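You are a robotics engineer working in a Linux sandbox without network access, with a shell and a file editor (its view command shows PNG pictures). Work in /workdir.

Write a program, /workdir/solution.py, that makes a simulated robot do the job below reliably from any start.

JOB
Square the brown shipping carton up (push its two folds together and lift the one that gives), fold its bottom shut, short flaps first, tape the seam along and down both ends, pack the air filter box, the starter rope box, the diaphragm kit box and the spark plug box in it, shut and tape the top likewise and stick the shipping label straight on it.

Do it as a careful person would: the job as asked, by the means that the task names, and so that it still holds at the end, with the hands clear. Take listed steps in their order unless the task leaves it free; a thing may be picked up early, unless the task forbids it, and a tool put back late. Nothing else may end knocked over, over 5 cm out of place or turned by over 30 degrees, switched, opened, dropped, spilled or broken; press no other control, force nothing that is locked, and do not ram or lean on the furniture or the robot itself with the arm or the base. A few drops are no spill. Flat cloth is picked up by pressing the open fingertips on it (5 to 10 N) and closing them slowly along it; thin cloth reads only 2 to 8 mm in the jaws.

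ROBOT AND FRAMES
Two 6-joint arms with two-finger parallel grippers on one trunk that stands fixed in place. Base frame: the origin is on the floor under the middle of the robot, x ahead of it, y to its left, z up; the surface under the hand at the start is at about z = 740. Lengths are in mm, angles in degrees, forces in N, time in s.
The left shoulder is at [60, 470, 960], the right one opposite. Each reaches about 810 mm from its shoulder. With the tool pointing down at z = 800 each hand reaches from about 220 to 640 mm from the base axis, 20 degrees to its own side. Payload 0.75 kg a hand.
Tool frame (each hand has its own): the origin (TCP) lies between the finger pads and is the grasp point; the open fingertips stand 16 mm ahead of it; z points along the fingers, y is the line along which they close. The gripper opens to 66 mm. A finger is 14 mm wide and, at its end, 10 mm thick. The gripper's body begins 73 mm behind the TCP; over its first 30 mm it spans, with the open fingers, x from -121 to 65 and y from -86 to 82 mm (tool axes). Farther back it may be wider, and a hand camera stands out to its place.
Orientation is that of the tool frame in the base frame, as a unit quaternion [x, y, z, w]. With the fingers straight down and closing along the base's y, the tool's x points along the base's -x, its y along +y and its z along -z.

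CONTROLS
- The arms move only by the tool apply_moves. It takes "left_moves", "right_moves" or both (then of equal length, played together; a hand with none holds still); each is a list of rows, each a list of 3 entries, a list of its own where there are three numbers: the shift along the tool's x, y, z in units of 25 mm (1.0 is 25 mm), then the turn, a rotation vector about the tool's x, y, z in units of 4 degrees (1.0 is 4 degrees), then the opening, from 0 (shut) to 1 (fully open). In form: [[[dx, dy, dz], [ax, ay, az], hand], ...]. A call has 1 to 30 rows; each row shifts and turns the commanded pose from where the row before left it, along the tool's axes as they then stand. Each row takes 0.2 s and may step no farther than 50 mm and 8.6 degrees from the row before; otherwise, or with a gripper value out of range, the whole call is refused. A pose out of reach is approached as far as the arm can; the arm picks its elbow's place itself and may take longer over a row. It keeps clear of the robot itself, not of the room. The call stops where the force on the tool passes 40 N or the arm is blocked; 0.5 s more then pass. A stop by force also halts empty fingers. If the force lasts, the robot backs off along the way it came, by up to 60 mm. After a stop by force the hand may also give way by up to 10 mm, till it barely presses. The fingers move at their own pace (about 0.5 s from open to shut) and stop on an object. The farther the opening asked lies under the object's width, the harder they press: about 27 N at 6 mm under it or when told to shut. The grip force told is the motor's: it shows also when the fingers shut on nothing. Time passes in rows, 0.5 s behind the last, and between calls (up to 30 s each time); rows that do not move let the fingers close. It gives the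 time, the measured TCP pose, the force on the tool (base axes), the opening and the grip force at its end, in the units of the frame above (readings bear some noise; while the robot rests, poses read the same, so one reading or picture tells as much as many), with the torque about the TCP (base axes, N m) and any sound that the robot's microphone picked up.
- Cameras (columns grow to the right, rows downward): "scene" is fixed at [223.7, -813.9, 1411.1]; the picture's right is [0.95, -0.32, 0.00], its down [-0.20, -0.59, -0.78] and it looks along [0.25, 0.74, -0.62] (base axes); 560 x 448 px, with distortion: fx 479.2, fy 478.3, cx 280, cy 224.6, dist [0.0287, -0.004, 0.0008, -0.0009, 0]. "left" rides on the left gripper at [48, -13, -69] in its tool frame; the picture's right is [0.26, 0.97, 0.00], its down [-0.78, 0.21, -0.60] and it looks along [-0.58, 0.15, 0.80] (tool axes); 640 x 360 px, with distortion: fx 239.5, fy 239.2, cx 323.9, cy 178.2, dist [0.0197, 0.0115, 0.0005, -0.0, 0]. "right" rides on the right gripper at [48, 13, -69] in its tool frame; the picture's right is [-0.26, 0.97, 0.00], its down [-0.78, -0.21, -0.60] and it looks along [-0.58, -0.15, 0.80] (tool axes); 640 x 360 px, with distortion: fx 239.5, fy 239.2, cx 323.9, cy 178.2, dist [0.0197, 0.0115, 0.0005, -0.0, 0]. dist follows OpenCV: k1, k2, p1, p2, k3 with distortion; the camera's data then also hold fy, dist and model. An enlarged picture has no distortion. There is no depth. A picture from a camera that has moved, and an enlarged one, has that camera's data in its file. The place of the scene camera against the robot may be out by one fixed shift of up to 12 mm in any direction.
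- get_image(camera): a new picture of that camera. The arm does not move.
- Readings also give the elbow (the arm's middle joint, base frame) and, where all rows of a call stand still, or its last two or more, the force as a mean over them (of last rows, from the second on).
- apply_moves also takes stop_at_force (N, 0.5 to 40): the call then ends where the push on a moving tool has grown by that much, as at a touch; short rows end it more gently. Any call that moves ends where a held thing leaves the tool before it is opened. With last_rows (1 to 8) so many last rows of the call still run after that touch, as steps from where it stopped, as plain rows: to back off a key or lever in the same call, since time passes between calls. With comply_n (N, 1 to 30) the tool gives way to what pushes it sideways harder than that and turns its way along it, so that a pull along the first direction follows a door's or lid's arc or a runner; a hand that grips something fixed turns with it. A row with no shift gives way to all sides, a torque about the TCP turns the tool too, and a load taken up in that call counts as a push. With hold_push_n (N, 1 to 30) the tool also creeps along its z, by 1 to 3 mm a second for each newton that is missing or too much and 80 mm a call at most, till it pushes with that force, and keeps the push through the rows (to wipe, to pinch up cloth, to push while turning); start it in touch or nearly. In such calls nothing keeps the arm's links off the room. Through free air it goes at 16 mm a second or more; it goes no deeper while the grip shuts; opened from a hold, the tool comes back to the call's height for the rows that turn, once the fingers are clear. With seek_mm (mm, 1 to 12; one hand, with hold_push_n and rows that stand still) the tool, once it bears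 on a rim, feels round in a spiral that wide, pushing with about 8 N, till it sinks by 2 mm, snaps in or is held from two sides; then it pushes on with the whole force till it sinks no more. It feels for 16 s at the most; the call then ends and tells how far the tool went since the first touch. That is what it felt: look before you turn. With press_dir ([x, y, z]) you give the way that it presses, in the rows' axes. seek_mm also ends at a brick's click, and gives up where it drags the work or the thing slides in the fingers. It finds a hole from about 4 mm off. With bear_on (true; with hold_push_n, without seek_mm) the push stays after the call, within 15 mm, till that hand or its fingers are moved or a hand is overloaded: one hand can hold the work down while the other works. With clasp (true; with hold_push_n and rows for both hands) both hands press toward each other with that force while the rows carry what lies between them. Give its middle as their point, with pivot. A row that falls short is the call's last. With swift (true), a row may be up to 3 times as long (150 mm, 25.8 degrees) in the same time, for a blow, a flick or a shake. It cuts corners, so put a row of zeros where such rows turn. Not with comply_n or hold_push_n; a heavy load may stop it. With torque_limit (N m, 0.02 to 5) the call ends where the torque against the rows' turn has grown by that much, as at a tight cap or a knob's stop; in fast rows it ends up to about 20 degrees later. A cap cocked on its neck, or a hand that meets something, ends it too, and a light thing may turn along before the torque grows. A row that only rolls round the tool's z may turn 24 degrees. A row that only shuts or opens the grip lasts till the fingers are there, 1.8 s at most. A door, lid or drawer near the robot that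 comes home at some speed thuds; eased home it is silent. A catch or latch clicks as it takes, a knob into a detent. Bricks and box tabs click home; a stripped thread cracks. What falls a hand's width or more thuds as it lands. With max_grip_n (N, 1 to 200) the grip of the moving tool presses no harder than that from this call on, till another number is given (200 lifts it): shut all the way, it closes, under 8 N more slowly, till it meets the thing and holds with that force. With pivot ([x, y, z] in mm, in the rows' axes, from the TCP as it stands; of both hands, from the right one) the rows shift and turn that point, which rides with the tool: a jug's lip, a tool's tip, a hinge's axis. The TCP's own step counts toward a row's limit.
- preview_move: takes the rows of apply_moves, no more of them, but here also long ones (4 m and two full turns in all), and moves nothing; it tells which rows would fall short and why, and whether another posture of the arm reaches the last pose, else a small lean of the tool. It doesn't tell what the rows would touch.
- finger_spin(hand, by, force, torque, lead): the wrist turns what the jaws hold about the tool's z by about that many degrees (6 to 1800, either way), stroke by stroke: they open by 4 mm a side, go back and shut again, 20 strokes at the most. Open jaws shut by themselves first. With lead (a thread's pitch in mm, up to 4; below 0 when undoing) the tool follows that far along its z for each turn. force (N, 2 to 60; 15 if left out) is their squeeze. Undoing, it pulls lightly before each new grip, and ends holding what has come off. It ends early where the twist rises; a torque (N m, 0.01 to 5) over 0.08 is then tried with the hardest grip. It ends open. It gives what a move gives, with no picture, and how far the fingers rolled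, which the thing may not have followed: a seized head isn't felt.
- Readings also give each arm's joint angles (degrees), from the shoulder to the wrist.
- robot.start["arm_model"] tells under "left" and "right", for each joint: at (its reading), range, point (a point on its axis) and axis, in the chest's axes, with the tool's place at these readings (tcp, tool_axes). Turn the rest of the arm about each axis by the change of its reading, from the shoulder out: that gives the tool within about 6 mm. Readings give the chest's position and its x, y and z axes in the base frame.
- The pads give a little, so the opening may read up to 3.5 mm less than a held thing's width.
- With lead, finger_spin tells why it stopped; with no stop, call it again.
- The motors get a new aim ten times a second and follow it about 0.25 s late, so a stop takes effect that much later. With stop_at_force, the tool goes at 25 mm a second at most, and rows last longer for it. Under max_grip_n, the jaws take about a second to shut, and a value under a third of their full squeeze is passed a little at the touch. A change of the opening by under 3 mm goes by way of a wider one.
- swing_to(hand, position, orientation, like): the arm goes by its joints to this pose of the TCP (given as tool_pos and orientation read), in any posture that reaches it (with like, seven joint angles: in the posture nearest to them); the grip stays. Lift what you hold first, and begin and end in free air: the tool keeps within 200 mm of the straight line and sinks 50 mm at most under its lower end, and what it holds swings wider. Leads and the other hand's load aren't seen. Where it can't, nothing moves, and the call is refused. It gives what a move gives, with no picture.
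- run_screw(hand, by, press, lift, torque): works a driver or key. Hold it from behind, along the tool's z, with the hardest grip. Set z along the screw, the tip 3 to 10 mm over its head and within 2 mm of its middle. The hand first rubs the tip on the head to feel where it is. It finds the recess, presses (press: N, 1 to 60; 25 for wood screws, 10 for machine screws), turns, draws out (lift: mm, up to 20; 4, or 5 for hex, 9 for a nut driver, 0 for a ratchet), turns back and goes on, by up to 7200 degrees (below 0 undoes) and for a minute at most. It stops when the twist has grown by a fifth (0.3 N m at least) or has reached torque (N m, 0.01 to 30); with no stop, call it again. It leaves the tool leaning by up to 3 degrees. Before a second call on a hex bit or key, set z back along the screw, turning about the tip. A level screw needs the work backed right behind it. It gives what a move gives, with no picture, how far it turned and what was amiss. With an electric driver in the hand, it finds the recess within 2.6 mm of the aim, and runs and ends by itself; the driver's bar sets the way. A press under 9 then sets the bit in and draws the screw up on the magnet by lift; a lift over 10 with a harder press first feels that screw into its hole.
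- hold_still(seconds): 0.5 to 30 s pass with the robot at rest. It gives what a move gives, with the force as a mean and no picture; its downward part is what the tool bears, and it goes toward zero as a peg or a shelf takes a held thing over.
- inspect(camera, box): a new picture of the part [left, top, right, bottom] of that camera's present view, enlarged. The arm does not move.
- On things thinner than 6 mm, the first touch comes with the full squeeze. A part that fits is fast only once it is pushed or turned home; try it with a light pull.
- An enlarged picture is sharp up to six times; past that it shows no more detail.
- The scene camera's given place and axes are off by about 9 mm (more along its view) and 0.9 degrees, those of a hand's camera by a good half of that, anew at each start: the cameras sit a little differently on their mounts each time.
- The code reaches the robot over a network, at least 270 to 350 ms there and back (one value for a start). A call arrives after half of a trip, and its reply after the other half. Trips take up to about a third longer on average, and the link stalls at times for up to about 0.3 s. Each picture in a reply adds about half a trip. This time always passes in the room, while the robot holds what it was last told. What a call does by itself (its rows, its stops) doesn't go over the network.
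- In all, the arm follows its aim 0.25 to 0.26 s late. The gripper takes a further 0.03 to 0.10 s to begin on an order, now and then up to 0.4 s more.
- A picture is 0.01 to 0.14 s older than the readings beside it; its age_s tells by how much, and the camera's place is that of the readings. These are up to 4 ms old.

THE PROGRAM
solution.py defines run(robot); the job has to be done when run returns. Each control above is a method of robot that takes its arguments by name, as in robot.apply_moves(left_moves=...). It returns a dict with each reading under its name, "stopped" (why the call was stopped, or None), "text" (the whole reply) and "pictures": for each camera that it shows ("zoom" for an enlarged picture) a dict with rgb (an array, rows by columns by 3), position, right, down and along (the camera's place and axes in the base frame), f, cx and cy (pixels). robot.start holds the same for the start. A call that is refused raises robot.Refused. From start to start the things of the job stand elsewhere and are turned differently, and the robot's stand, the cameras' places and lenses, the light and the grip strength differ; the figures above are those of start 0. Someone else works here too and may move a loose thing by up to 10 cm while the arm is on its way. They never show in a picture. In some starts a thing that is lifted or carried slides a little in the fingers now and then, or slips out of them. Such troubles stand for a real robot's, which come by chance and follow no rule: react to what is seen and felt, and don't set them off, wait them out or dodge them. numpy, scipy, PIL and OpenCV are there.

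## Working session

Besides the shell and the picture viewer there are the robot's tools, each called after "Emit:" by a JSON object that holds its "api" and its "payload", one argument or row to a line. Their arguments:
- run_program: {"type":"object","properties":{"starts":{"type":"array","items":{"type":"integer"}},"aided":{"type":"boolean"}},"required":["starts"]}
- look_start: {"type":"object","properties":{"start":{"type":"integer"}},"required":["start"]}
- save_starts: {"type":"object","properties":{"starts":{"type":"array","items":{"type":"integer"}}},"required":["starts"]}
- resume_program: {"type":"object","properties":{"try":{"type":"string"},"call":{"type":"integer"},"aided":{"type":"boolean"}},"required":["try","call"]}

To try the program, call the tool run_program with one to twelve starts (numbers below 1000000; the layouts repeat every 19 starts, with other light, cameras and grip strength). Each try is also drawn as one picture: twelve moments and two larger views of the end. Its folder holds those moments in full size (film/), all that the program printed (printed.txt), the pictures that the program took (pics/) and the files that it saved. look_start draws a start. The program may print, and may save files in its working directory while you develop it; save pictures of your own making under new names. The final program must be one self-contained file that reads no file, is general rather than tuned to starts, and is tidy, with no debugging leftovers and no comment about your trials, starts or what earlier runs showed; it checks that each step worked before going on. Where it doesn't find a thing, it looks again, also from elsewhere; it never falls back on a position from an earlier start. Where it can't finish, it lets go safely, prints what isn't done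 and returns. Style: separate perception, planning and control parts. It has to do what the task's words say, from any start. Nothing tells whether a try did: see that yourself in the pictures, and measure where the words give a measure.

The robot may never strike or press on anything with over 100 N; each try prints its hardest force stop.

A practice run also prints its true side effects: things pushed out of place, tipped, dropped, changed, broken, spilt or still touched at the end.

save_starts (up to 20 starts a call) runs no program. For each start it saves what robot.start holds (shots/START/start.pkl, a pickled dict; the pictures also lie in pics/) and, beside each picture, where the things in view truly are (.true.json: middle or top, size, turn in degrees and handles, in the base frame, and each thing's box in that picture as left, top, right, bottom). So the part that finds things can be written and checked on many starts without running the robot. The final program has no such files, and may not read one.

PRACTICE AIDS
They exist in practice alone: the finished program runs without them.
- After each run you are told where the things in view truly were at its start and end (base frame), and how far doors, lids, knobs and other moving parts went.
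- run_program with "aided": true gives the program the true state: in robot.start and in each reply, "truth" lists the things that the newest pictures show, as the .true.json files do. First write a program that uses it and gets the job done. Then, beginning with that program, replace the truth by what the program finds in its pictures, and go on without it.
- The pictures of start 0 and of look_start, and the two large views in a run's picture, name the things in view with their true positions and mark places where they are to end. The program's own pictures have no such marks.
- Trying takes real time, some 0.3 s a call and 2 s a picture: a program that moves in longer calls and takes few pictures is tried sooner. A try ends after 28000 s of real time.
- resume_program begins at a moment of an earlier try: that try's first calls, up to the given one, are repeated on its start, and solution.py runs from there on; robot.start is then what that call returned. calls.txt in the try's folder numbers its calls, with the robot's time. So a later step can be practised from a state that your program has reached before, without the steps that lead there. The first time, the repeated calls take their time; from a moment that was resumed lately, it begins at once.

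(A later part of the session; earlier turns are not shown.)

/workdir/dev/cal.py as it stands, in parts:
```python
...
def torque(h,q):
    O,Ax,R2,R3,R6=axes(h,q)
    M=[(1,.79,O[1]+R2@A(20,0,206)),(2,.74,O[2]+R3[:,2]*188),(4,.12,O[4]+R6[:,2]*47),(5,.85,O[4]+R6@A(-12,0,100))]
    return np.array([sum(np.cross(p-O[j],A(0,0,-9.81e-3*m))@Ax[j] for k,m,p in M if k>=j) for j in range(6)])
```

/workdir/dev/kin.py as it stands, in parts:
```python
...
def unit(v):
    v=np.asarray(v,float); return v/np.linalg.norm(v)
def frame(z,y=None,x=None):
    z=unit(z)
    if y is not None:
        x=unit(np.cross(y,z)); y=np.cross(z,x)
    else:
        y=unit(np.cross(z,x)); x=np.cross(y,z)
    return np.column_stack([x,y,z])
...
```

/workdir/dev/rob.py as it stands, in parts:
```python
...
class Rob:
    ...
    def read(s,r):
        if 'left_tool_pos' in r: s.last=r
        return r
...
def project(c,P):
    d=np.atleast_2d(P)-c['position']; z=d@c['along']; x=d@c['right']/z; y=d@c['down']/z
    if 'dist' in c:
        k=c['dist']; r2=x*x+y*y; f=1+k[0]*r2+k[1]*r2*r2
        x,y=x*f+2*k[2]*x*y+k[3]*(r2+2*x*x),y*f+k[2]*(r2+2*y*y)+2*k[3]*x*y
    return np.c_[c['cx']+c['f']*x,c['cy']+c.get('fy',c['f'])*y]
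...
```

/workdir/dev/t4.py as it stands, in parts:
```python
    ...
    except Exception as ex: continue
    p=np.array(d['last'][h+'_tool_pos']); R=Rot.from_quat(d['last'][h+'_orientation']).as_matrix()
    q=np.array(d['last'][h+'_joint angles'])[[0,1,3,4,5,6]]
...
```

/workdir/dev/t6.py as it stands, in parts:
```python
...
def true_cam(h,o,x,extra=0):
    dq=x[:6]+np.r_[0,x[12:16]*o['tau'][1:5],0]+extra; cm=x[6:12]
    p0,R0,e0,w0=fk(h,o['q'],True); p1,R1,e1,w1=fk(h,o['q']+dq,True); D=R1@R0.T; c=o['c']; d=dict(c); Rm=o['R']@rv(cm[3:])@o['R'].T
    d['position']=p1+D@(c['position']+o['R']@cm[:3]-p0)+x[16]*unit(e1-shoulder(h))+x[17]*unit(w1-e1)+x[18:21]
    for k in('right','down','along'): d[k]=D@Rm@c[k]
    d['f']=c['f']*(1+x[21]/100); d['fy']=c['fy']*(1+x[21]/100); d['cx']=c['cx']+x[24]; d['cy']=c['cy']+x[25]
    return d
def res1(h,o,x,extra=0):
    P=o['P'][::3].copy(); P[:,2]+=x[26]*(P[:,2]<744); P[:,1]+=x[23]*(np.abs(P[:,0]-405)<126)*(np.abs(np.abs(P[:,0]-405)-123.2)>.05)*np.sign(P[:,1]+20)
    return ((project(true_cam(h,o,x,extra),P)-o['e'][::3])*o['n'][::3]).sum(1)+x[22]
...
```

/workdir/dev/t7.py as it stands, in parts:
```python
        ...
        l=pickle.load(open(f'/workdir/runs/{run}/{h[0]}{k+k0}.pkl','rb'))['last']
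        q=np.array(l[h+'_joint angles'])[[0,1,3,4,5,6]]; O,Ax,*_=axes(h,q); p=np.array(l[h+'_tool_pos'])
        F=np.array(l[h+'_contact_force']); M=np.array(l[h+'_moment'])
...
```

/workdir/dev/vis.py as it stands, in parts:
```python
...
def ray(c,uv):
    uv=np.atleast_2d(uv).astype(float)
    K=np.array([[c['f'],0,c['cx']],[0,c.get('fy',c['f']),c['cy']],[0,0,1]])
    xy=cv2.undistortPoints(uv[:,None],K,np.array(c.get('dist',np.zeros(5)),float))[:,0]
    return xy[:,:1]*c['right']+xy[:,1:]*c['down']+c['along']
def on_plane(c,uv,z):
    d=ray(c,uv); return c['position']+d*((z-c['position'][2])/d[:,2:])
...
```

View /workdir/v/a.png

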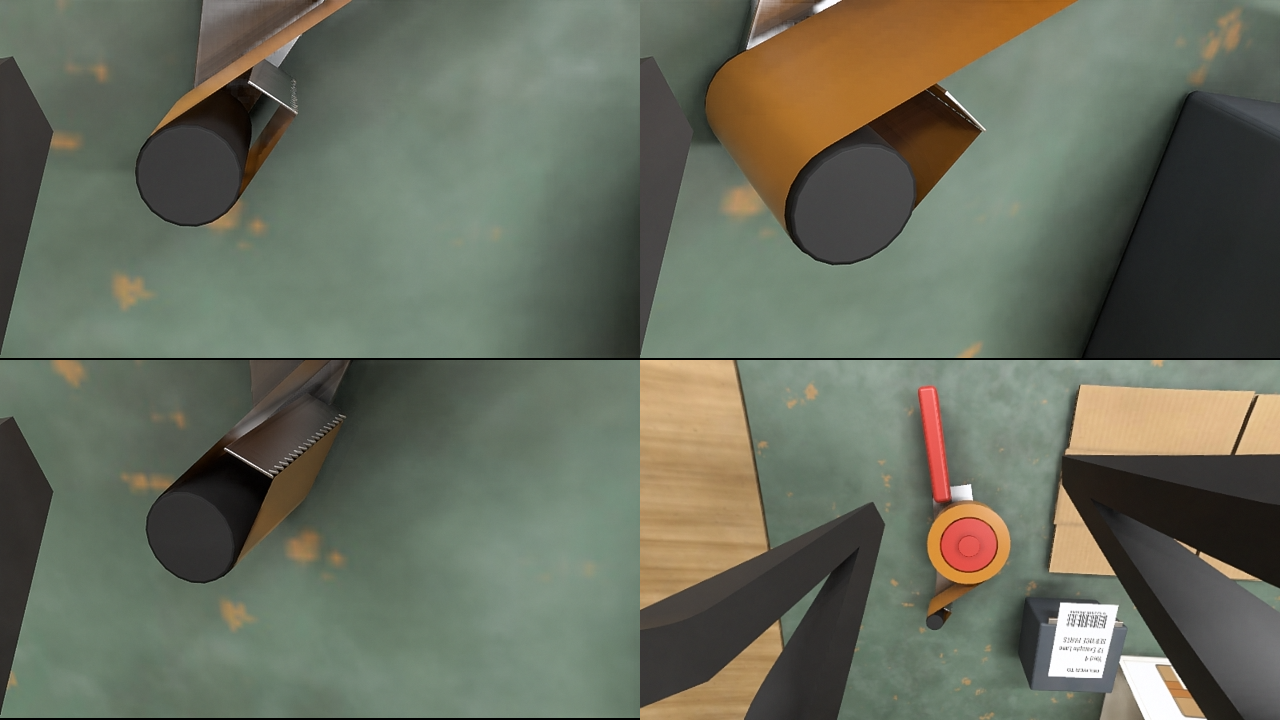

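```bash
cd /workdir/dev; cat > t8.py <<'E'
from cal import *
import re
src=open('t6.py').read().split('def res1')[0]; exec(src)
x=np.r_[-0.44,0.1,0.46,0.81,1.27,-3.78,-7.93,-3.02,8.83,0.46,0.14,-0.17,-0.01,-0.01,0,0,0.3,0,5.87,-0.64,-0.28,-0.45,0,0,-.54,-.59,0]
def cam(n):
    d=pickle.load(open(f'/workdir/runs/006_start14/{n}.pkl','rb')); l=d['last']; h='right'; c=dict(d['c']); c.setdefault('fy',c['f'])
    q=np.array(l[h+'_joint angles'])[[0,1,3,4,5,6]]
    return true_cam(h,dict(c=c,q=q,R=Rot.from_quat(l[h+'_orientation']).as_matrix(),tau=torque(h,q)),x)
G=lambda P:(np.atleast_2d(P)-A(449,-346,769))@Rz(10)
def tri(obs):
    M=0;b=0
    for n,uv in obs:
        c=cam(n); d=unit(ray(c,uv)[0]); m=np.eye(3)-np.outer(d,d); M=M+m; b=b+m@c['position']
    return np.linalg.solve(M,b)
print('roller top',G(tri([('gz0',(189,175)),('gz1',(212,204)),('gz2',(192,177))])))
print('blade tip top',G(tri([('gz0',(297,113)),('gz1',(344,129)),('gz2',(273,116))])))
print('blade root top',G(tri([('gz0',(248,81)),('gz2',(225,88))])))
print('blade tip low',G(tri([('gz0',(293,80)),('gz2',(346,55))])))
print('roller edge',G(on_plane(cam('gz0'),[(136,172),(243,178),(188,226)],796)))
ims=[]
for z,n in((796,'g3'),(784,'g3'),(742,'g3')):
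    c=cam(n); gx,gy=np.meshgrid(np.arange(-170,170,.33),np.arange(90,-90,-.33)); P=np.c_[gx.ravel(),gy.ravel(),np.zeros(gx.size)]@Rz(10).T+A(449,-346,z)
    uv=project(c,P).astype(np.float32).reshape(*gx.shape,2); im=cv2.remap(c['rgb'],uv[...,0],uv[...,1],cv2.INTER_CUBIC)
    for a in range(-160,170,20):
        u=int((a+170)/.33); cv2.line(im,(u,0),(u,600),(255,255,255),1); cv2.putText(im,str(a),(u+2,12),0,.4,(0,0,0))
    for a in range(-80,90,20):
        u=int((90-a)/.33); cv2.line(im,(0,u),(1100,u),(255,255,255),1); cv2.putText(im,str(a),(2,u-2),0,.4,(0,0,0))
    ims.append(im)
Image.fromarray(np.vstack(ims[:2])).save('../v/a.png')
E
python3 t8.py
```

```text
roller top [[141.13 -51.88  24.  ]]
blade tip top [[129.51 -25.73  23.88]]
blade root top [[121.33 -35.5   24.34]]
blade tip low [[129.5  -26.13 -27.5 ]]
roller edge [[138.63 -62.89  27.  ]
 [142.87 -39.31  27.  ]
 [152.65 -53.3   27.  ]]
```

View /workdir/v/a.png

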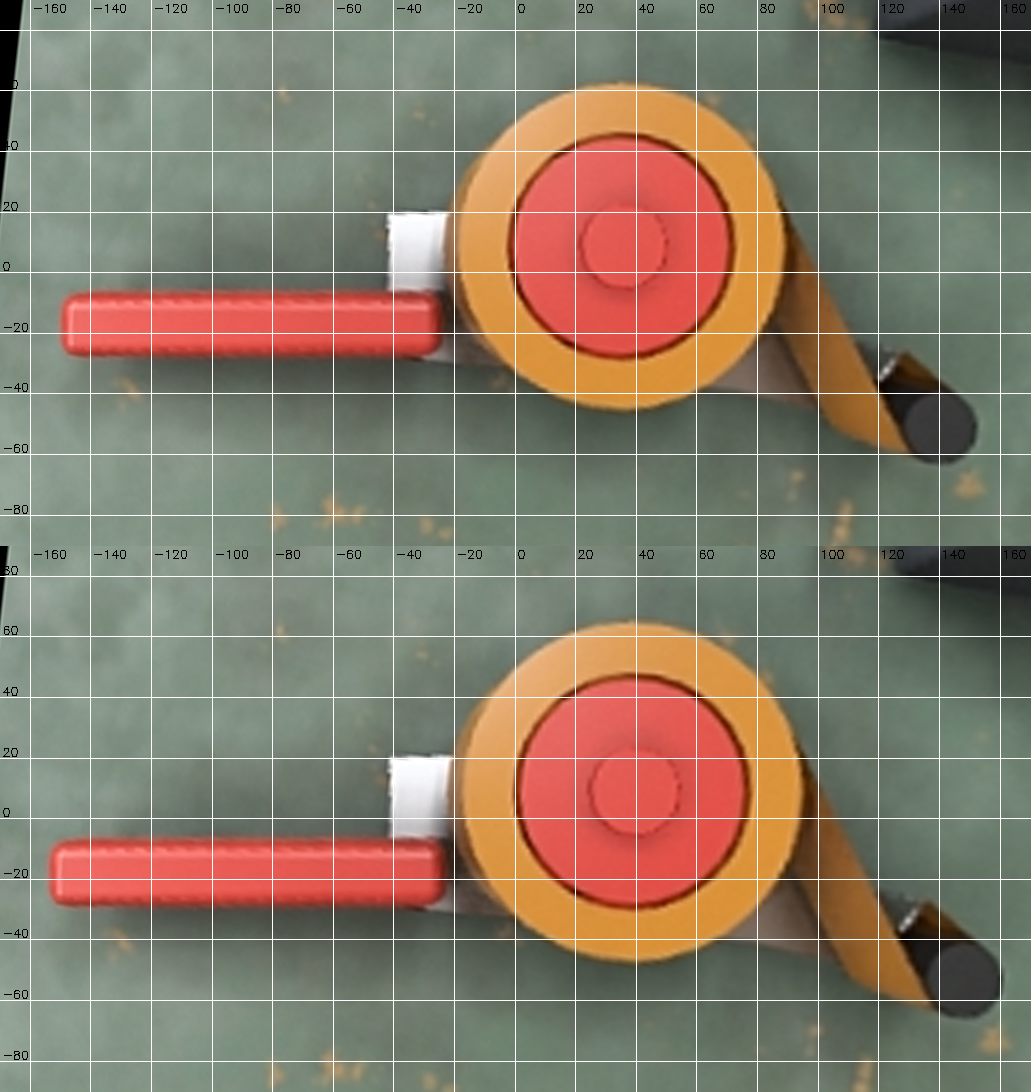

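```bash
cd /workdir; mkdir -p src; cat > src/a_geometry.py <<'E'
"""Squares up, tapes, packs, shuts and labels a shipping carton with two arms.

Parts: geometry and kinematics, perception, control, planning, and the job's steps.
Lengths are in mm, angles in degrees, forces in N; places are in the base frame.
"""
import cv2
import numpy as np
from scipy.ndimage import map_coordinates
from scipy.optimize import least_squares
from scipy.spatial.transform import Rotation


class Failure(Exception):
    """A step could not be finished."""


# ======================================================================================
# Geometry and kinematics
# ======================================================================================

TABLE = 740.0
HANDS = ("left", "right")
SIDE = {"left": 1, "right": -1}
UP = np.array([0.0, 0.0, 1.0])
POINTING_DOWN = np.diag([-1.0, 1.0, -1.0])
JOINT_RANGE = np.array([[-175, 175], [-104, 70], [2, 178], [-175, 175], [-105, 126], [-175, 175]], float)
ELBOW_OFFSET, UPPER_ARM, FOREARM, WRIST_TO_TCP = 59.5, 300.0, 300.0, 199.7
FULL_OPENING = 66.0
TIP = 16.0


def vec(*values):
    return np.array(values, float)


def unit(v):
    return np.asarray(v, float) / np.linalg.norm(v)


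def cosd(a):
    return np.cos(np.radians(a))


def sind(a):
    return np.sin(np.radians(a))


def bearing(v):
    return float(np.degrees(np.arctan2(v[1], v[0])))


def wrap(angle, period=360.0):
    return (angle + period / 2) % period - period / 2


def rot_x(a):
    c, s = cosd(a), sind(a)
    return np.array([[1, 0, 0], [0, c, -s], [0, s, c]])


def rot_y(a):
    c, s = cosd(a), sind(a)
    return np.array([[c, 0, s], [0, 1, 0], [-s, 0, c]])


def rot_z(a):
    c, s = cosd(a), sind(a)
    return np.array([[c, -s, 0], [s, c, 0], [0, 0, 1]])


def rot_of(rotvec):
    return cv2.Rodrigues(np.radians(np.asarray(rotvec, float)))[0]


def rotvec_of(rot):
    return np.degrees(Rotation.from_matrix(rot).as_rotvec())


def axes_from(z, x=None, y=None):
    """Axes with z as given, and x or y as near to the given direction as can be."""
    z = unit(z)
    if y is None:
        y = np.cross(z, x)
    x = unit(np.cross(y, z))
    return np.column_stack([x, np.cross(z, x), z])


class Pose:
    """A place and three axes (the columns of rot)."""

    def __init__(self, pos=(0, 0, 0), rot=np.eye(3)):
        self.pos, self.rot = np.array(pos, float), np.array(rot, float)

    def __matmul__(self, other):
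        if isinstance(other, Pose):
            return Pose(self.pos + self.rot @ other.pos, self.rot @ other.rot)
        return np.asarray(other, float) @ self.rot.T + self.pos

    def inv(self):
        return Pose(-self.rot.T @ self.pos, self.rot.T)

    def shifted(self, by):
        return Pose(self.pos + by, self.rot)

    def advanced(self, by):
        return self.shifted(by * self.rot[:, 2])

    def toward(self, other, part):
        turn = rot_of(part * rotvec_of(self.rot.T @ other.rot))
        return Pose(self.pos + part * (other.pos - self.pos), self.rot @ turn)

    def gap(self, other):
        """Distance and angle to another pose."""
        return np.linalg.norm(other.pos - self.pos), np.linalg.norm(rotvec_of(self.rot.T @ other.rot))

    @property
    def yaw(self):
        return bearing(self.rot[:, 0])


def on_table(x, y, yaw=0.0, z=TABLE):
    return Pose((x, y, z), rot_z(yaw))


def shoulder(hand):
    return vec(60, 470 * SIDE[hand], 960)


def arm_points(hand, q):
    """Elbow, wrist and tool pose at these joint angles."""
    s = -SIDE[hand]
    rot = rot_z(s * q[0]) @ rot_y(q[1])
    elbow = shoulder(hand) + rot @ vec(ELBOW_OFFSET, 0, UPPER_ARM)
    rot = rot @ rot_y(q[2])
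    wrist = elbow + FOREARM * rot[:, 2]
    rot = rot @ rot_z(s * q[3]) @ rot_y(q[4]) @ rot_z(s * q[5])
    return elbow, wrist, Pose(wrist + WRIST_TO_TCP * rot[:, 2], rot)


def forward(hand, q):
    return arm_points(hand, q)[2]


def postures(hand, pose):
    """Both sets of joint angles (wrist flipped or not) that give the pose, whatever the ranges."""
    s = -SIDE[hand]
    wrist = pose.pos - WRIST_TO_TCP * pose.rot[:, 2] - shoulder(hand)
    out, upper = np.hypot(wrist[0], wrist[1]), np.hypot(ELBOW_OFFSET, UPPER_ARM)
    cos_bend = (wrist @ wrist - upper ** 2 - FOREARM ** 2) / (2 * upper * FOREARM)
    if abs(cos_bend) > 1:
        return []
    bend, lead = np.degrees(np.arccos(cos_bend)), bearing((UPPER_ARM, ELBOW_OFFSET))
    q1, q3 = bearing(wrist), bend + lead
    q2 = bearing((wrist[2], out)) - bearing((upper + FOREARM * cos_bend, FOREARM * sind(bend))) - lead
    m = (rot_z(q1) @ rot_y(q2 + q3)).T @ pose.rot
    q5 = np.degrees(np.arccos(np.clip(m[2, 2], -1, 1)))
    return [vec(s * q1, q2, q3, s * bearing(k * m[:, 2]), k * q5, s * bearing((-k * m[2, 0], k * m[2, 1])))
            for k in (1, -1)]


def joint_room(q):
    """How far the joints are from the ends of their ranges; a nearly straight arm counts as an end."""
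    return min(np.minimum(q - JOINT_RANGE[:, 0], JOINT_RANGE[:, 1] - q).min(), q[2] - 20)


def inverse(hand, pose, near=vec(0, 0, 90, 0, 80, 0), room=0.0):
    """The reachable posture nearest to the given one, or None."""
    found = [q for q in postures(hand, pose) if joint_room(q) >= room]
    return min(found, key=lambda q: np.abs(q - near)[3:].sum(), default=None)


def line(start, *goals, step=30.0, turn=6.0):
    """Poses along straight lines through the goals, in steps of at most that length and turn."""
    path = []
    for goal in goals:
        distance, angle = start.gap(goal)
        count = max(1, int(np.ceil(max(distance / step, angle / turn) - 1e-6)))
        path += [start.toward(goal, k / count) for k in range(1, count + 1)]
        start = goal
    return path


def joint_line(hand, start, goal, step=36.0, turn=7.0):
    """Joint angles along a straight line in joint space, in steps that keep the tool to those limits."""
    fine = np.linspace(start, goal, 25)
    poses = [forward(hand, q) for q in fine]
    cost = np.cumsum([0] + [max(np.divide(a.gap(b), (step, turn))) + 1e-6 for a, b in zip(poses, poses[1:])])
    parts = np.interp(np.linspace(0, cost[-1], int(np.ceil(cost[-1])) + 1), cost, np.linspace(0, 1, 25))
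    return [start + part * (goal - start) for part in parts[1:]]
E
cat > src/b_camera.py <<'E'


# ======================================================================================
# Perception: cameras and their calibration
# ======================================================================================

class View:
    """One picture with its camera; the camera's axes are right, down and along."""

    def __init__(self, picture):
        self.rgb = np.asarray(picture["rgb"])
        u, _, vt = np.linalg.svd(np.column_stack([picture[k] for k in ("right", "down", "along")]))
        self.pose = self.told = Pose(picture["position"], u @ vt)
        self.focal = vec(picture["f"], picture.get("fy", picture["f"]))
        self.centre = vec(picture["cx"], picture["cy"]) - 0.5
        self.dist = np.array(picture.get("dist", np.zeros(5)), float)
        self.smooth = cv2.GaussianBlur(self.rgb.astype(np.float32), (0, 0), 0.6)
        self.size = vec(self.rgb.shape[1], self.rgb.shape[0])

    def project(self, points, pose=None):
        pose = pose or self.pose
        local = (np.asarray(points, float) - pose.pos) @ pose.rot
        depth = np.maximum(local[..., 2], 1.0)
        x, y = local[..., 0] / depth, local[..., 1] / depth
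        k1, k2, p1, p2 = self.dist[:4]
        r2 = np.minimum(x * x + y * y, 4.0)
        radial = 1 + k1 * r2 + k2 * r2 * r2
        x, y = x * radial + 2 * p1 * x * y + p2 * (r2 + 2 * x * x), y * radial + p1 * (r2 + 2 * y * y) + 2 * p2 * x * y
        return np.stack([x, y], -1) * self.focal + self.centre

    def rays(self, pixels, pose=None):
        """Directions of sight through the pixels."""
        flat = (np.asarray(pixels, float).reshape(-1, 1, 2) - self.centre) / self.focal
        flat = cv2.undistortPoints(flat, np.eye(3), self.dist).reshape(-1, 2)
        return np.c_[flat, np.ones(len(flat))] @ (pose or self.pose).rot.T

    def on_level(self, pixels, z, pose=None):
        """Where the pixels lie if they are at height z."""
        pose = pose or self.pose
        rays = self.rays(pixels, pose)
        return pose.pos + rays * ((z - pose.pos[2]) / np.minimum(rays[:, 2:], -1e-3))

    def shows(self, pixels, border=3):
        return ((pixels >= border) & (pixels < self.size - 1 - border)).all(-1)


def sample(image, pixels):
    """The image's values at these (column, row) places."""
    if image.ndim == 3:
        return np.stack([sample(image[..., k], pixels) for k in range(image.shape[2])], -1)
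    return map_coordinates(image, [pixels[..., 1], pixels[..., 0]], order=1, mode="nearest")


def grown(mask, by):
    """The mask grown by so many pixels, or shrunk if that is negative."""
    kernel = cv2.getStructuringElement(cv2.MORPH_ELLIPSE, (2 * abs(by) + 1,) * 2)
    return (cv2.dilate if by > 0 else cv2.erode)(mask.astype(np.uint8), kernel) > 0


def blobs(mask, least):
    """The connected parts of a mask that have at least so many pixels, largest first."""
    count, labels, stats, _ = cv2.connectedComponentsWithStats(mask.astype(np.uint8), connectivity=4)
    order = sorted(range(1, count), key=lambda k: -stats[k, cv2.CC_STAT_AREA])
    return [labels == k for k in order if stats[k, cv2.CC_STAT_AREA] >= least]


def outline_of(mask):
    contours, _ = cv2.findContours(mask.astype(np.uint8), cv2.RETR_EXTERNAL, cv2.CHAIN_APPROX_NONE)
    return np.concatenate(contours).reshape(-1, 2).astype(float)


def pixels_of(mask):
    return np.argwhere(mask)[:, ::-1].astype(float)


def softened(residuals, scale):
    """Residuals whose squares make the Cauchy loss, so that stray ones count little."""
    return np.sign(residuals) * np.sqrt(np.log1p((residuals / scale) ** 2))


def robot_mask(view):
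    """The robot's own parts, which are dark and grey."""
    top, low = view.smooth.max(2), view.smooth.min(2)
    return grown(grown((top < 85) & (top - low < 8 + 0.12 * top), -3), 3)


def card_mask(view):
    red, green, blue = np.moveaxis(view.smooth, 2, 0)
    return (red > 1.07 * green) & (red < 1.55 * green) & (green > 1.1 * blue) & (green < 2.1 * blue) & (red > 45)


class Calibration:
    """How an arm and its camera truly lie against their readings."""

    SPREAD = vec(1, 0.6, 0.4, 3, 1.5, 3, 5, 5, 5, 0.5, 0.5, 0.5, 2.5, 2.5, 1)

    def __init__(self, hand, values=np.zeros(15)):
        self.hand, self.values = hand, np.array(values)
        self.joint_zero, self.base_shift = self.values[:6], self.values[12:]
        self.mount_shift, self.mount_turn = self.values[6:9], rot_of(self.values[9:12])

    def tool(self, read, q):
        """The tool's true pose, from its read pose and joint angles."""
        slip = forward(self.hand, q + self.joint_zero) @ forward(self.hand, q).inv()
        return (slip @ read).shifted(self.base_shift)

    def camera(self, told, read, q):
        mount = read.inv() @ told
        return self.tool(read, q) @ Pose(mount.pos + self.mount_shift, self.mount_turn @ mount.rot)


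# The flat carton, in axes at the middle of its lower long wall: x toward the fold that
# rises, y toward the top flaps.
FLAT_LEFT, FLAT_RIGHT, FLAT_HALF_WIDTH, FLAT_TOP = -110.5, 260.5, 127.0, 12.3
FLAT_MIDDLE = (FLAT_LEFT + FLAT_RIGHT) / 2


def flat_edges(spacing=7.0):
    """Points on the flat carton's outline, with their outward directions and the layer they are on."""
    def slope(x):
        return 6.9 + (x + 110) * 0.036

    edges = [((-111, -44, 6.9), (-111, 44, 6.9), (-1, 0, 0), 0), ((261, -47, FLAT_TOP), (261, 47, FLAT_TOP), (1, 0, 0), 0)]
    for s in (1, -1):
        edges += [((-104, 127 * s, 3), (34, 127 * s, 3), (0, s, 0), 1),
                  ((-104, 123.2 * s, slope(-104)), (34, 123.2 * s, slope(34)), (0, s, 0), 2),
                  ((46, 127 * s, FLAT_TOP), (254, 127 * s, FLAT_TOP), (0, s, 0), 0),
                  ((-108, 54 * s, 6.9), (-108, 120 * s, 6.9), (-1, 0, 0), 0),
                  ((258, 54 * s, FLAT_TOP), (258, 124 * s, FLAT_TOP), (1, 0, 0), 0)]
    rows = [np.r_[point, out, layer] for a, b, out, layer in edges
            for point in np.linspace(a, b, int(np.linalg.norm(np.subtract(a, b)) / spacing) + 1)]
    rows = np.array(rows)
    return rows[:, :3], rows[:, 3:6], rows[:, 6]


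def flat_blob(view, near=None):
    """The flat carton's pixels: the card-coloured patch of the right size on the table."""
    best, best_area = None, 25e3
    for blob in blobs(grown(grown(card_mask(view), 2), -4), 1500):
        points = view.on_level(outline_of(blob), TABLE + 10)[:, :2].astype(np.float32)
        middle, sides, _ = cv2.minAreaRect(points)
        area = cv2.contourArea(cv2.convexHull(points))
        off = np.hypot(*np.subtract(middle, (400, -70) if near is None else near[:2]))
        if off < 260 and max(sides) < 480 and min(sides) < 350 and area > best_area:
            best, best_area = grown(blob, 2), area
    return best


def flat_rim(view, blob):
    """The blob's outline where it is the carton's own, not a finger's or the picture's."""
    rim = outline_of(blob)[::3]
    return rim[view.shows(rim) & (sample(grown(robot_mask(view), 6).astype(np.float32), rim) == 0)]


def off_flat_outline(points, flat):
    local = np.abs((flat.inv() @ points)[:, :2] - (FLAT_MIDDLE, 0)) - ((FLAT_RIGHT - FLAT_LEFT) / 2 - 2, FLAT_HALF_WIDTH)
    return np.linalg.norm(np.maximum(local, 0), axis=1) + np.minimum(local.max(1), 0)


def find_flat(view):
    """The flat carton's pose from one picture, or None. Its slots tell which end is which."""
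    blob = flat_blob(view)
    if blob is None:
        return None
    points = view.on_level(flat_rim(view, blob), TABLE + 10)
    middle = view.on_level(pixels_of(blob)[::7], TABLE + 10).mean(0)

    def pose(x):
        return on_table(x[0], x[1], x[2]) @ Pose((-FLAT_MIDDLE, 0, 0))

    fits = [least_squares(lambda x: softened(off_flat_outline(points, pose(x)), 12), (middle[0], middle[1], yaw))
            for yaw in range(-180, 0, 30)]
    x = min(fits, key=lambda fit: fit.cost).x
    own = robot_mask(view).astype(np.float32)

    def slot_depth(flat):
        grid = np.array([[(40 + dx, s * y, 11) for dx in np.arange(-30, 31)] for s in (1, -1) for y in range(65, 115, 6)])
        pixels = view.project(flat @ grid)
        red = sample(view.smooth[..., 0], pixels)
        clear = (sample(own, pixels).max(1) == 0) & view.shows(pixels).all(1)
        return np.median((np.median(red, 1) - red.min(1))[clear]) if clear.any() else 25.0

    return max((pose(x), pose(x + (0, 0, 180))), key=slot_depth)


def card_edges(view, camera, points, outward, reach):
    """Near each outline point, where bright card ends: the pixels, their normals, and which were found."""
    pixels = view.project(points, camera)
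    along = view.project(points + np.cross(outward, UP), camera) - pixels
    normal = np.c_[along[:, 1], -along[:, 0]] / np.linalg.norm(along, axis=1)[:, None]
    normal *= np.sign(((view.project(points + outward, camera) - pixels) * normal).sum(1))[:, None]
    steps = np.arange(-reach, reach + 0.01, 0.25)
    probes, out = pixels[:, None] + steps[:, None] * normal[:, None], normal[:, None]
    red, card = view.smooth[..., 0], card_mask(view).astype(np.float32)
    drop = sample(red, probes - 0.8 * out) - sample(red, probes + 0.8 * out)
    drop *= (sample(card, probes - 2.5 * out) > 0.5) & (sample(card, probes + 8 * out) < 0.5)
    peak = drop.argmax(1)
    weight = np.maximum(drop - 0.6 * drop.max(1, keepdims=True), 0) * (np.abs(steps - steps[peak, None]) <= 1.5)
    found = pixels + normal * ((weight @ steps) / (weight.sum(1) + 1e-6))[:, None]
    good = (drop.max(1) > 15) & (peak > 0) & (peak < len(steps) - 1) & view.shows(found)
    return found, normal, good & (sample(grown(robot_mask(view), 5).astype(np.float32), found) == 0)


def flat_matches(view, camera, flat, reach):
    """Outline points (in the carton's axes) that this picture shows, with their pixels and normals."""
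    points, outward, layer = flat_edges()
    lower, upper = (view.project(flat @ points[layer == k], camera) for k in (1, 2))
    out = view.project(flat @ (points + outward)[layer == 2], camera) - upper
    use = layer == 0
    use[layer == 1] = ((lower - upper) * out).sum(1) > 0
    use[layer == 2] = ~use[layer == 1]
    found, normal, good = card_edges(view, camera, flat @ points[use], outward[use] @ flat.rot.T, reach)
    return points[use][good], found[good], normal[good]


def calibrate(views, flat):
    """Both arms' calibrations and the flat carton's pose, fitted to the hands' pictures of it.

    Also gives, for each picture, the part of its outline points that the fit meets within a pixel.
    """
    rims = [(view, flat_blob(view, flat @ (FLAT_MIDDLE, 0, 0))) for view in views]
    rims = [(view, flat_rim(view, blob)) for view, blob in rims if blob is not None]
    start = np.r_[np.zeros(30), flat.pos[:2], flat.yaw]
    spread = np.r_[Calibration.SPREAD, Calibration.SPREAD, 100, 100, 30]

    def unpack(x):
        arms = {hand: Calibration(hand, x[15 * k:15 * k + 15]) for k, hand in enumerate(HANDS)}
        return arms, on_table(*x[30:])

    def camera(arms, view):
        return arms[view.hand].camera(view.told, view.read, view.joints)

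    def rough(x, scale):
        arms, flat = unpack(x)
        off = [off_flat_outline(view.on_level(rim[::2], TABLE + 10, camera(arms, view)), flat) for view, rim in rims]
        return np.r_[0.3 * softened(np.concatenate(off), scale), (x - start) / spread]

    def misses(x, matches):
        arms, flat = unpack(x)
        return [((view.project(flat @ points, camera(arms, view)) - found) * normal).sum(1)
                for view, (points, found, normal) in zip(views, matches)]

    def fine(x, matches, scale):
        return np.r_[0.5 * softened(np.concatenate(misses(x, matches)), scale), (x - start) / spread]

    x = start
    for scale in (20, 5):
        x = least_squares(rough, x, args=(scale,), x_scale=spread, max_nfev=8).x
    for reach, scale in ((7, 1.5), (3, 0.5), (2, 0.4)):
        arms, flat = unpack(x)
        matches = [flat_matches(view, camera(arms, view), flat, reach) for view in views]
        x = least_squares(fine, x, args=(matches, scale), x_scale=spread, max_nfev=6).x
    return (*unpack(x), [float((np.abs(miss) < 1).sum()) / len(flat_edges()[0]) for miss in misses(x, matches)])
E
cat > src/d_control.py <<'E'


# ======================================================================================
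# Control
# ======================================================================================

JOINT_LAG = vec(0.04, 0.75, 0.42, 0.15, 0.24, 0.25)
ROW_STEP, ROW_TURN, ROWS_PER_CALL = 49.0, 8.4, 30


class Arm:
    """One arm: takes true poses and turns them into rows for the robot."""

    def __init__(self, hand, start):
        self.hand, self.calibration = hand, Calibration(hand)
        self.update(start)
        self.ordered = self.read          # the pose that the robot has been told
        self.aim = self.joints.copy()     # the true joint angles that are wanted
        self.heading = np.zeros(6)        # which way each joint last went, from -1 to 1
        self.trim = np.zeros(6)           # what is added to the order against sag
        self.opening = min(self.width, FULL_OPENING)

    def update(self, reply):
        def value(name):
            return reply[f"{self.hand}_{name}"]

        self.read = Pose(value("tool_pos"), Rotation.from_quat(value("orientation")).as_matrix())
        self.joints = np.delete(np.array(value("joint angles"), float), 2)
        self.force = np.array(reply.get(f"{self.hand}_mean force", value("contact_force")), float)
        self.width = float(value("width"))

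    def set_calibration(self, calibration):
        self.aim = self.aim + calibration.joint_zero - self.calibration.joint_zero
        self.calibration = calibration

    def pose_at(self, q):
        return forward(self.hand, q).shifted(self.calibration.base_shift)

    @property
    def pose(self):
        """Where the tool truly is."""
        return self.calibration.tool(self.read, self.joints)

    @property
    def goal(self):
        """Where the tool is wanted."""
        return self.pose_at(self.aim)

    def solve(self, pose, near=None, room=1.5):
        """True joint angles for a true pose, or None."""
        near = self.aim if near is None else near
        found = [q for q in postures(self.hand, pose.shifted(-self.calibration.base_shift))
                 if joint_room(q - self.calibration.joint_zero) >= room]
        return min(found, key=lambda q: np.abs(q - near)[3:].sum(), default=None)

    def trace(self, path, near=None, room=1.5):
        """Joint angles along a path of poses, or None if a pose is out of reach or the wrist would flip."""
        track = [self.aim if near is None else near]
        for pose in path:
            q = self.solve(pose, track[-1], room)
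            if q is None or np.abs(q - track[-1]).max() > 70:
                return None
            track.append(q)
        return track[1:]

    def order_for(self, q):
        """The pose to order so that the joints, with their lag, come to q."""
        self.heading = np.clip(self.heading + (q - self.aim) / 0.25, -1, 1)
        self.aim = q
        motors = q - self.calibration.joint_zero + self.trim + self.heading * JOINT_LAG
        return forward(self.hand, np.clip(motors, JOINT_RANGE[:, 0] + 0.3, JOINT_RANGE[:, 1] - 0.3))

    def row_to(self, pose, opening):
        step = self.ordered.inv() @ pose
        self.ordered = pose
        return [(step.pos / 25).tolist(), (rotvec_of(step.rot) / 4).tolist(), float(np.clip(opening / FULL_OPENING, 0, 1))]

    def error(self):
        """The wanted joint angles less the true ones."""
        q = self.solve(self.pose, room=-30)
        return self.aim - (self.joints + self.calibration.joint_zero if q is None else q)

    def restart(self):
        """After a stop the robot's order is where the tool stands."""
        self.aim = self.aim - self.error()
        self.ordered, self.heading = self.read, np.zeros(6)


class Rig:
    """Both arms and the cameras."""

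    def __init__(self, robot):
        self.robot = robot
        self.arms = {hand: Arm(hand, robot.start) for hand in HANDS}
        self.left, self.right = self.arms["left"], self.arms["right"]
        self.reply = robot.start

    def take(self, reply):
        self.reply = reply
        for arm in self.arms.values():
            arm.update(reply)
        return reply

    def play(self, tracks, openings=None, **options):
        """Runs joint tracks, by hand, together. Gives the reason of a stop, or None."""
        count = max(len(track) for track in tracks.values())
        rows = {hand: [] for hand in tracks}
        for hand, opening in (openings or {}).items():
            self.arms[hand].opening = opening
        for k in range(count):
            orders = {hand: self.arms[hand].order_for(track[min(k, len(track) - 1)]) for hand, track in tracks.items()}
            starts = {hand: self.arms[hand].ordered for hand in tracks}
            parts = int(max(max(np.divide(starts[h].gap(orders[h]), (ROW_STEP, ROW_TURN))) for h in tracks)) + 1
            for part in range(1, parts + 1):
                for hand in tracks:
                    arm = self.arms[hand]
                    rows[hand].append(arm.row_to(starts[hand].toward(orders[hand], part / parts), arm.opening))
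        total = len(next(iter(rows.values())))
        for first in range(0, total, ROWS_PER_CALL):
            moves = {f"{hand}_moves": rows[hand][first:first + ROWS_PER_CALL] for hand in rows}
            stopped = self.take(self.robot.apply_moves(**moves, **options))["stopped"]
            if stopped:
                for hand in tracks:
                    self.arms[hand].restart()
                return stopped
        return None

    def follow(self, paths, openings=None, **options):
        """Runs paths of true poses, by hand, together."""
        tracks = {hand: self.arms[hand].trace(path) for hand, path in paths.items()}
        for hand, track in tracks.items():
            if track is None:
                raise Failure(f"the {hand} hand cannot reach along its way to {paths[hand][-1].pos.round()}")
        return self.play(tracks, openings, **options)

    def move(self, hand, *goals, step=30.0, turn=6.0, opening=None, **options):
        """Moves one hand along straight lines."""
        path = line(self.arms[hand].goal, *goals, step=step, turn=turn)
        return self.follow({hand: path}, None if opening is None else {hand: opening}, **options)

    def move_both(self, left, right, step=30.0, turn=6.0, openings=None, **options):
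        """Moves both hands along straight lines, arriving together."""
        goals = {"left": left, "right": right}
        count = max(len(line(self.arms[h].goal, goals[h], step=step, turn=turn)) for h in HANDS)
        paths = {h: [self.arms[h].goal.toward(goals[h], k / count) for k in range(1, count + 1)] for h in HANDS}
        return self.follow(paths, openings, **options)

    def swing(self, goals, openings=None):
        """Takes the hands to these joint angles, straight in joint space."""
        return self.play({h: joint_line(h, self.arms[h].aim, q) for h, q in goals.items()}, openings)

    def grip(self, hand, opening, rows=3, **options):
        """Opens or shuts the fingers and gives their opening."""
        arm = self.arms[hand]
        self.play({hand: [arm.aim] * rows}, {hand: opening}, **options)
        return arm.width

    def settle(self, *hands, within=1.0, tries=3):
        """In free air, trims the orders till the tools are where they are wanted."""
        for _ in range(tries):
            off = [self.arms[h] for h in hands if max(np.divide(self.arms[h].pose.gap(self.arms[h].goal), (1, 0.6))) > within]
            if not off:
                return
            for arm in off:
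                arm.trim = arm.trim + np.clip(arm.error(), -3, 3)
            self.play({arm.hand: [arm.aim] for arm in off})

    def wait(self, seconds):
        self.take(self.robot.hold_still(seconds=seconds))

    def look(self, camera, box=None):
        """A new picture; a hand's camera comes with its calibrated pose."""
        if box is None:
            reply = self.robot.get_image(camera=camera)
        else:
            reply = self.robot.inspect(camera=camera, box=[int(v) for v in box])
        view = View(next(iter(reply["pictures"].values())))
        if camera in self.arms:
            arm = self.arms[camera]
            view.hand, view.read, view.joints, view.tool, view.opening = camera, arm.read, arm.joints, arm.pose, arm.width
            view.pose = arm.calibration.camera(view.told, arm.read, arm.joints)
        return view
E
cat > src/e_plan.py <<'E'


# ======================================================================================
# Planning
# ======================================================================================

def camera_mount(hand):
    s = SIDE[hand]
    return Pose((48, -13 * s, -70), axes_from((-0.574, 0.154 * s, 0.804), x=(0.259 * s, 0.966, 0)))


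def looking_at(hand, target, distance, azimuth, dip, roll=0.0):
    """The tool pose whose camera sees the target from that far, looking that way and so far down.

    With no roll the fingers point below the line of sight; at 180 they point above it.
    """
    along = rot_z(azimuth) @ rot_y(dip) @ vec(1, 0, 0)
    axes = axes_from(along, x=rot_z(azimuth) @ vec(0, 1, 0)) @ rot_z(roll)
    return Pose(target - distance * along, axes) @ camera_mount(hand).inv()


def rest_posture(hand):
    return inverse(hand, Pose((340, 480 * SIDE[hand], 1040), POINTING_DOWN))


# Distance, azimuth against the line from the shoulder, dip and roll of the calibration pictures.
CALIBRATION_VIEWS = ((400, -35, 58, 25), (340, 5, 62, -80), (420, 40, 45, -20), (380, 45, 50, 100),
                     (330, 0, 48, 165), (380, -30, 48, -140), (430, -40, 40, -75))


def calibration_postures(arm, middle):
    """Postures of varied joint angles from which the hand's camera sees the flat carton."""
    s, toward = SIDE[arm.hand], middle - shoulder(arm.hand)
    found = []
    for distance, azimuth, dip, roll in CALIBRATION_VIEWS:
        for nearer in range(0, 200, 20):
            target = middle - nearer * unit(toward * (1, 1, 0))
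            pose = looking_at(arm.hand, target, distance, bearing(toward) - s * azimuth, dip, -s * roll)
            q = inverse(arm.hand, pose, room=6)
            if q is not None and q[4] > 12:
                found.append(q)
                break
    return sorted(found, key=lambda q: q[5])
E
cat > tools/build.sh <<'E'
#!/bin/bash
cd /workdir; cat src/[a-z]_*.py > dev/lib.py
E
chmod +x tools/build.sh; tools/build.sh; cd dev; cat > t9.py <<'E'
from lib import *
import pickle,time
np.set_printoptions(precision=1,suppress=True,linewidth=170)
def mkview(d,h):
    v=View(d['c']); l=d['last']; v.hand=h; v.read=Pose(l[h+'_tool_pos'],Rotation.from_quat(l[h+'_orientation']).as_matrix()); v.joints=np.delete(np.array(l[h+'_joint angles']),2); return v
if __name__=='__main__':
  for run in('006_start14','006_start15'):
    V=[mkview(pickle.load(open(f'/workdir/runs/{run}/{"r" if k<36 else "l"}{k}.pkl','rb')),'right' if k<36 else 'left') for k in range(72)]
    F=[find_flat(v) for v in V[::4]]; print([None if f is None else np.r_[f.pos[:2],f.yaw].round().astype(int).tolist() for f in F])
    for sel in (V[::5],V[2::5]):
        t=time.time(); arms,flat,fit=calibrate(sel,F[0]); print(time.time()-t,flat.pos,flat.yaw,np.array(fit))
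        for h in HANDS: print('  ',h,arms[h].values)
  s=pickle.load(open('/workdir/shots/0/start.pkl','rb'))
  for h in HANDS:
    for m in (vec(400,-20,745),vec(300,-150,745),vec(455,30,745),vec(450,-200,745)):
        Q=calibration_postures(Arm(h,s),m); print(h,m,len(Q), min(forward(h,q).pos[2] for a,b in zip(Q,Q[1:]) for q in joint_line(h,a,b)).round(), sum(len(joint_line(h,a,b)) for a,b in zip(Q,Q[1:])))
        if m[0]==400:
            for q in Q: print('     ',q,forward(h,q).pos)
E
python3 t9.py
```

```text
[[402, 36, -91], [410, 58, -93], None, [407, 59, -94], [415, 51, -94], [398, 72, -90], None, [416, 73, -93], [403, 51, -93], None, None, [393, 58, -89], [397, 62, -87], None, [380, 64, -87], [402, 56, -87], [399, 53, -87], None]
11.076024055480957 [406.1  52.9 740. ] -90.56017729197139 [0.6 0.7 0.6 0.6 0.4 0.4 0.5 0.5 0.5 0.6 0.4 0.4 0.5 0.5 0.7]
   left [ 0.7  0.2 -0.1 -1.7 -0.9 -1.5 -2.2  0.3  2.4  0.1 -0.1  0.1 -0.7 -1.4  0.2]
   right [-1.1  0.1  0.3  0.8  1.3 -3.9 -7.6 -3.1  7.3  0.4  0.2 -0.2  0.7  1.4 -0.1]
10.239155769348145 [403.5  53.2 740. ] -90.55198607028312 [0.8 0.6 0.6 0.6 0.5 0.6 0.8 0.6 0.5 0.6 0.6 0.6 0.6 0.5]
   left [ 1.   0.3 -0.1 -1.7 -1.  -1.4 -1.9  0.3  0.7  0.2 -0.1  0.  -0.7  0.2  0.3]
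   right [-0.8 -0.1  0.5  0.8  1.2 -3.8 -7.7 -3.1  8.2  0.4  0.1 -0.1  0.7 -0.2 -0.3]
[[422, 90, -92], [409, 61, -93], None, [398, 66, -91], [398, 61, -92], [393, 56, -91], None, [396, 47, -92], [417, 61, -92], [396, 23, -91], [423, 22, -88], [391, 29, -92], [374, 60, -92], None, [366, 39, -89], [399, 63, -88], [375, 56, -90], [425, -40, -86]]
11.78234601020813 [408.4  55.6 740. ] -90.00734553977398 [0.7 0.7 0.7 0.6 0.5 0.4 0.5 0.5 0.5 0.6 0.4 0.4 0.5 0.6 0.6]
   left [ 1.4  0.1 -0.1 -5.  -0.5  2.5 -3.   6.3  2.4  0.3 -0.3 -0.1 -0.4 -4.3 -1.2]
   right [ 0.3  0.3  0.1 -2.2 -0.3 -0.7 -7.  -2.9  4.8  0.7  0.7 -0.1  0.4  4.3 -0.2]
10.993499040603638 [405.3  56.7 740. ] -90.02091514049546 [0.8 0.6 0.6 0.6 0.5 0.6 0.8 0.6 0.5 0.6 0.6 0.6 0.5 0.5]
   left [ 1.7  0.3 -0.1 -5.  -0.5  2.8 -2.6  5.1  0.9  0.2 -0.3 -0.1 -0.4 -2.  -0.6]
   right [ 0.6 -0.   0.3 -2.1 -0.4 -0.4 -6.1 -2.5  6.7  0.6  0.5 -0.1  0.4  2.  -1.2]
left [400. -20. 745.] 7 829.0 103
      [ 33.5   7.9  96.9   3.7  60.1 -93.4] [422.4 216.3 980.2]
      [ 68.9  16.7  94.8 -44.4  62.7 -58.1] [342.1  84.5 969.3]
      [ 93.9  22.5 107.1 -75.4  80.9 -39.5] [223.3  64.4 964.5]
      [ 48.1  11.4 143.8 160.3  54.  -16.9] [307.1 113.  927.5]
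      [ 22.2  44.7  55.1  48.7 110.4  -1.8] [432.  166.2 970.4]
      [ 95.   33.8  72.4 -39.5 106.1   6. ] [145.9  50.9 966. ]
      [62.1 16.  79.4 12.3 76.4 45.5] [ 242.4   37.5 1010.6]
left [ 300. -150.  745.] 7 813.0 115
left [455.  30. 745.] 7 830.0 103
left [ 450. -200.  745.] 7 863.0 84
right [400. -20. 745.] 7 837.0 104
      [ 29.3   2.5 103.9   4.4  58.7 -95.7] [ 412.8 -257.   980.2]
      [ 67.7  11.2 102.8 -45.3  61.6 -55.3] [ 337.9 -122.1  969.3]
      [ 94.7  19.  113.2 -73.8  82.5 -36.4] [220.  -97.2 964.5]
      [ 44.7   8.  150.4 159.8  57.1 -17.7] [ 301.8 -149.1  927.5]
      [ 17.9  38.3  66.9  46.5 108.2  -7.4] [ 424.5 -207.4  970.4]
      [ 95.1  29.   80.6 -37.6 104.9  10.2] [143.2 -80.6 966. ]
      [60.3  9.7 88.3 12.4 73.7 45.5] [ 240.2  -71.1 1010.6]
right [ 300. -150.  745.] 7 916.0 114
right [455.  30. 745.] 7 819.0 114
right [ 450. -200.  745.] 7 865.0 104
```

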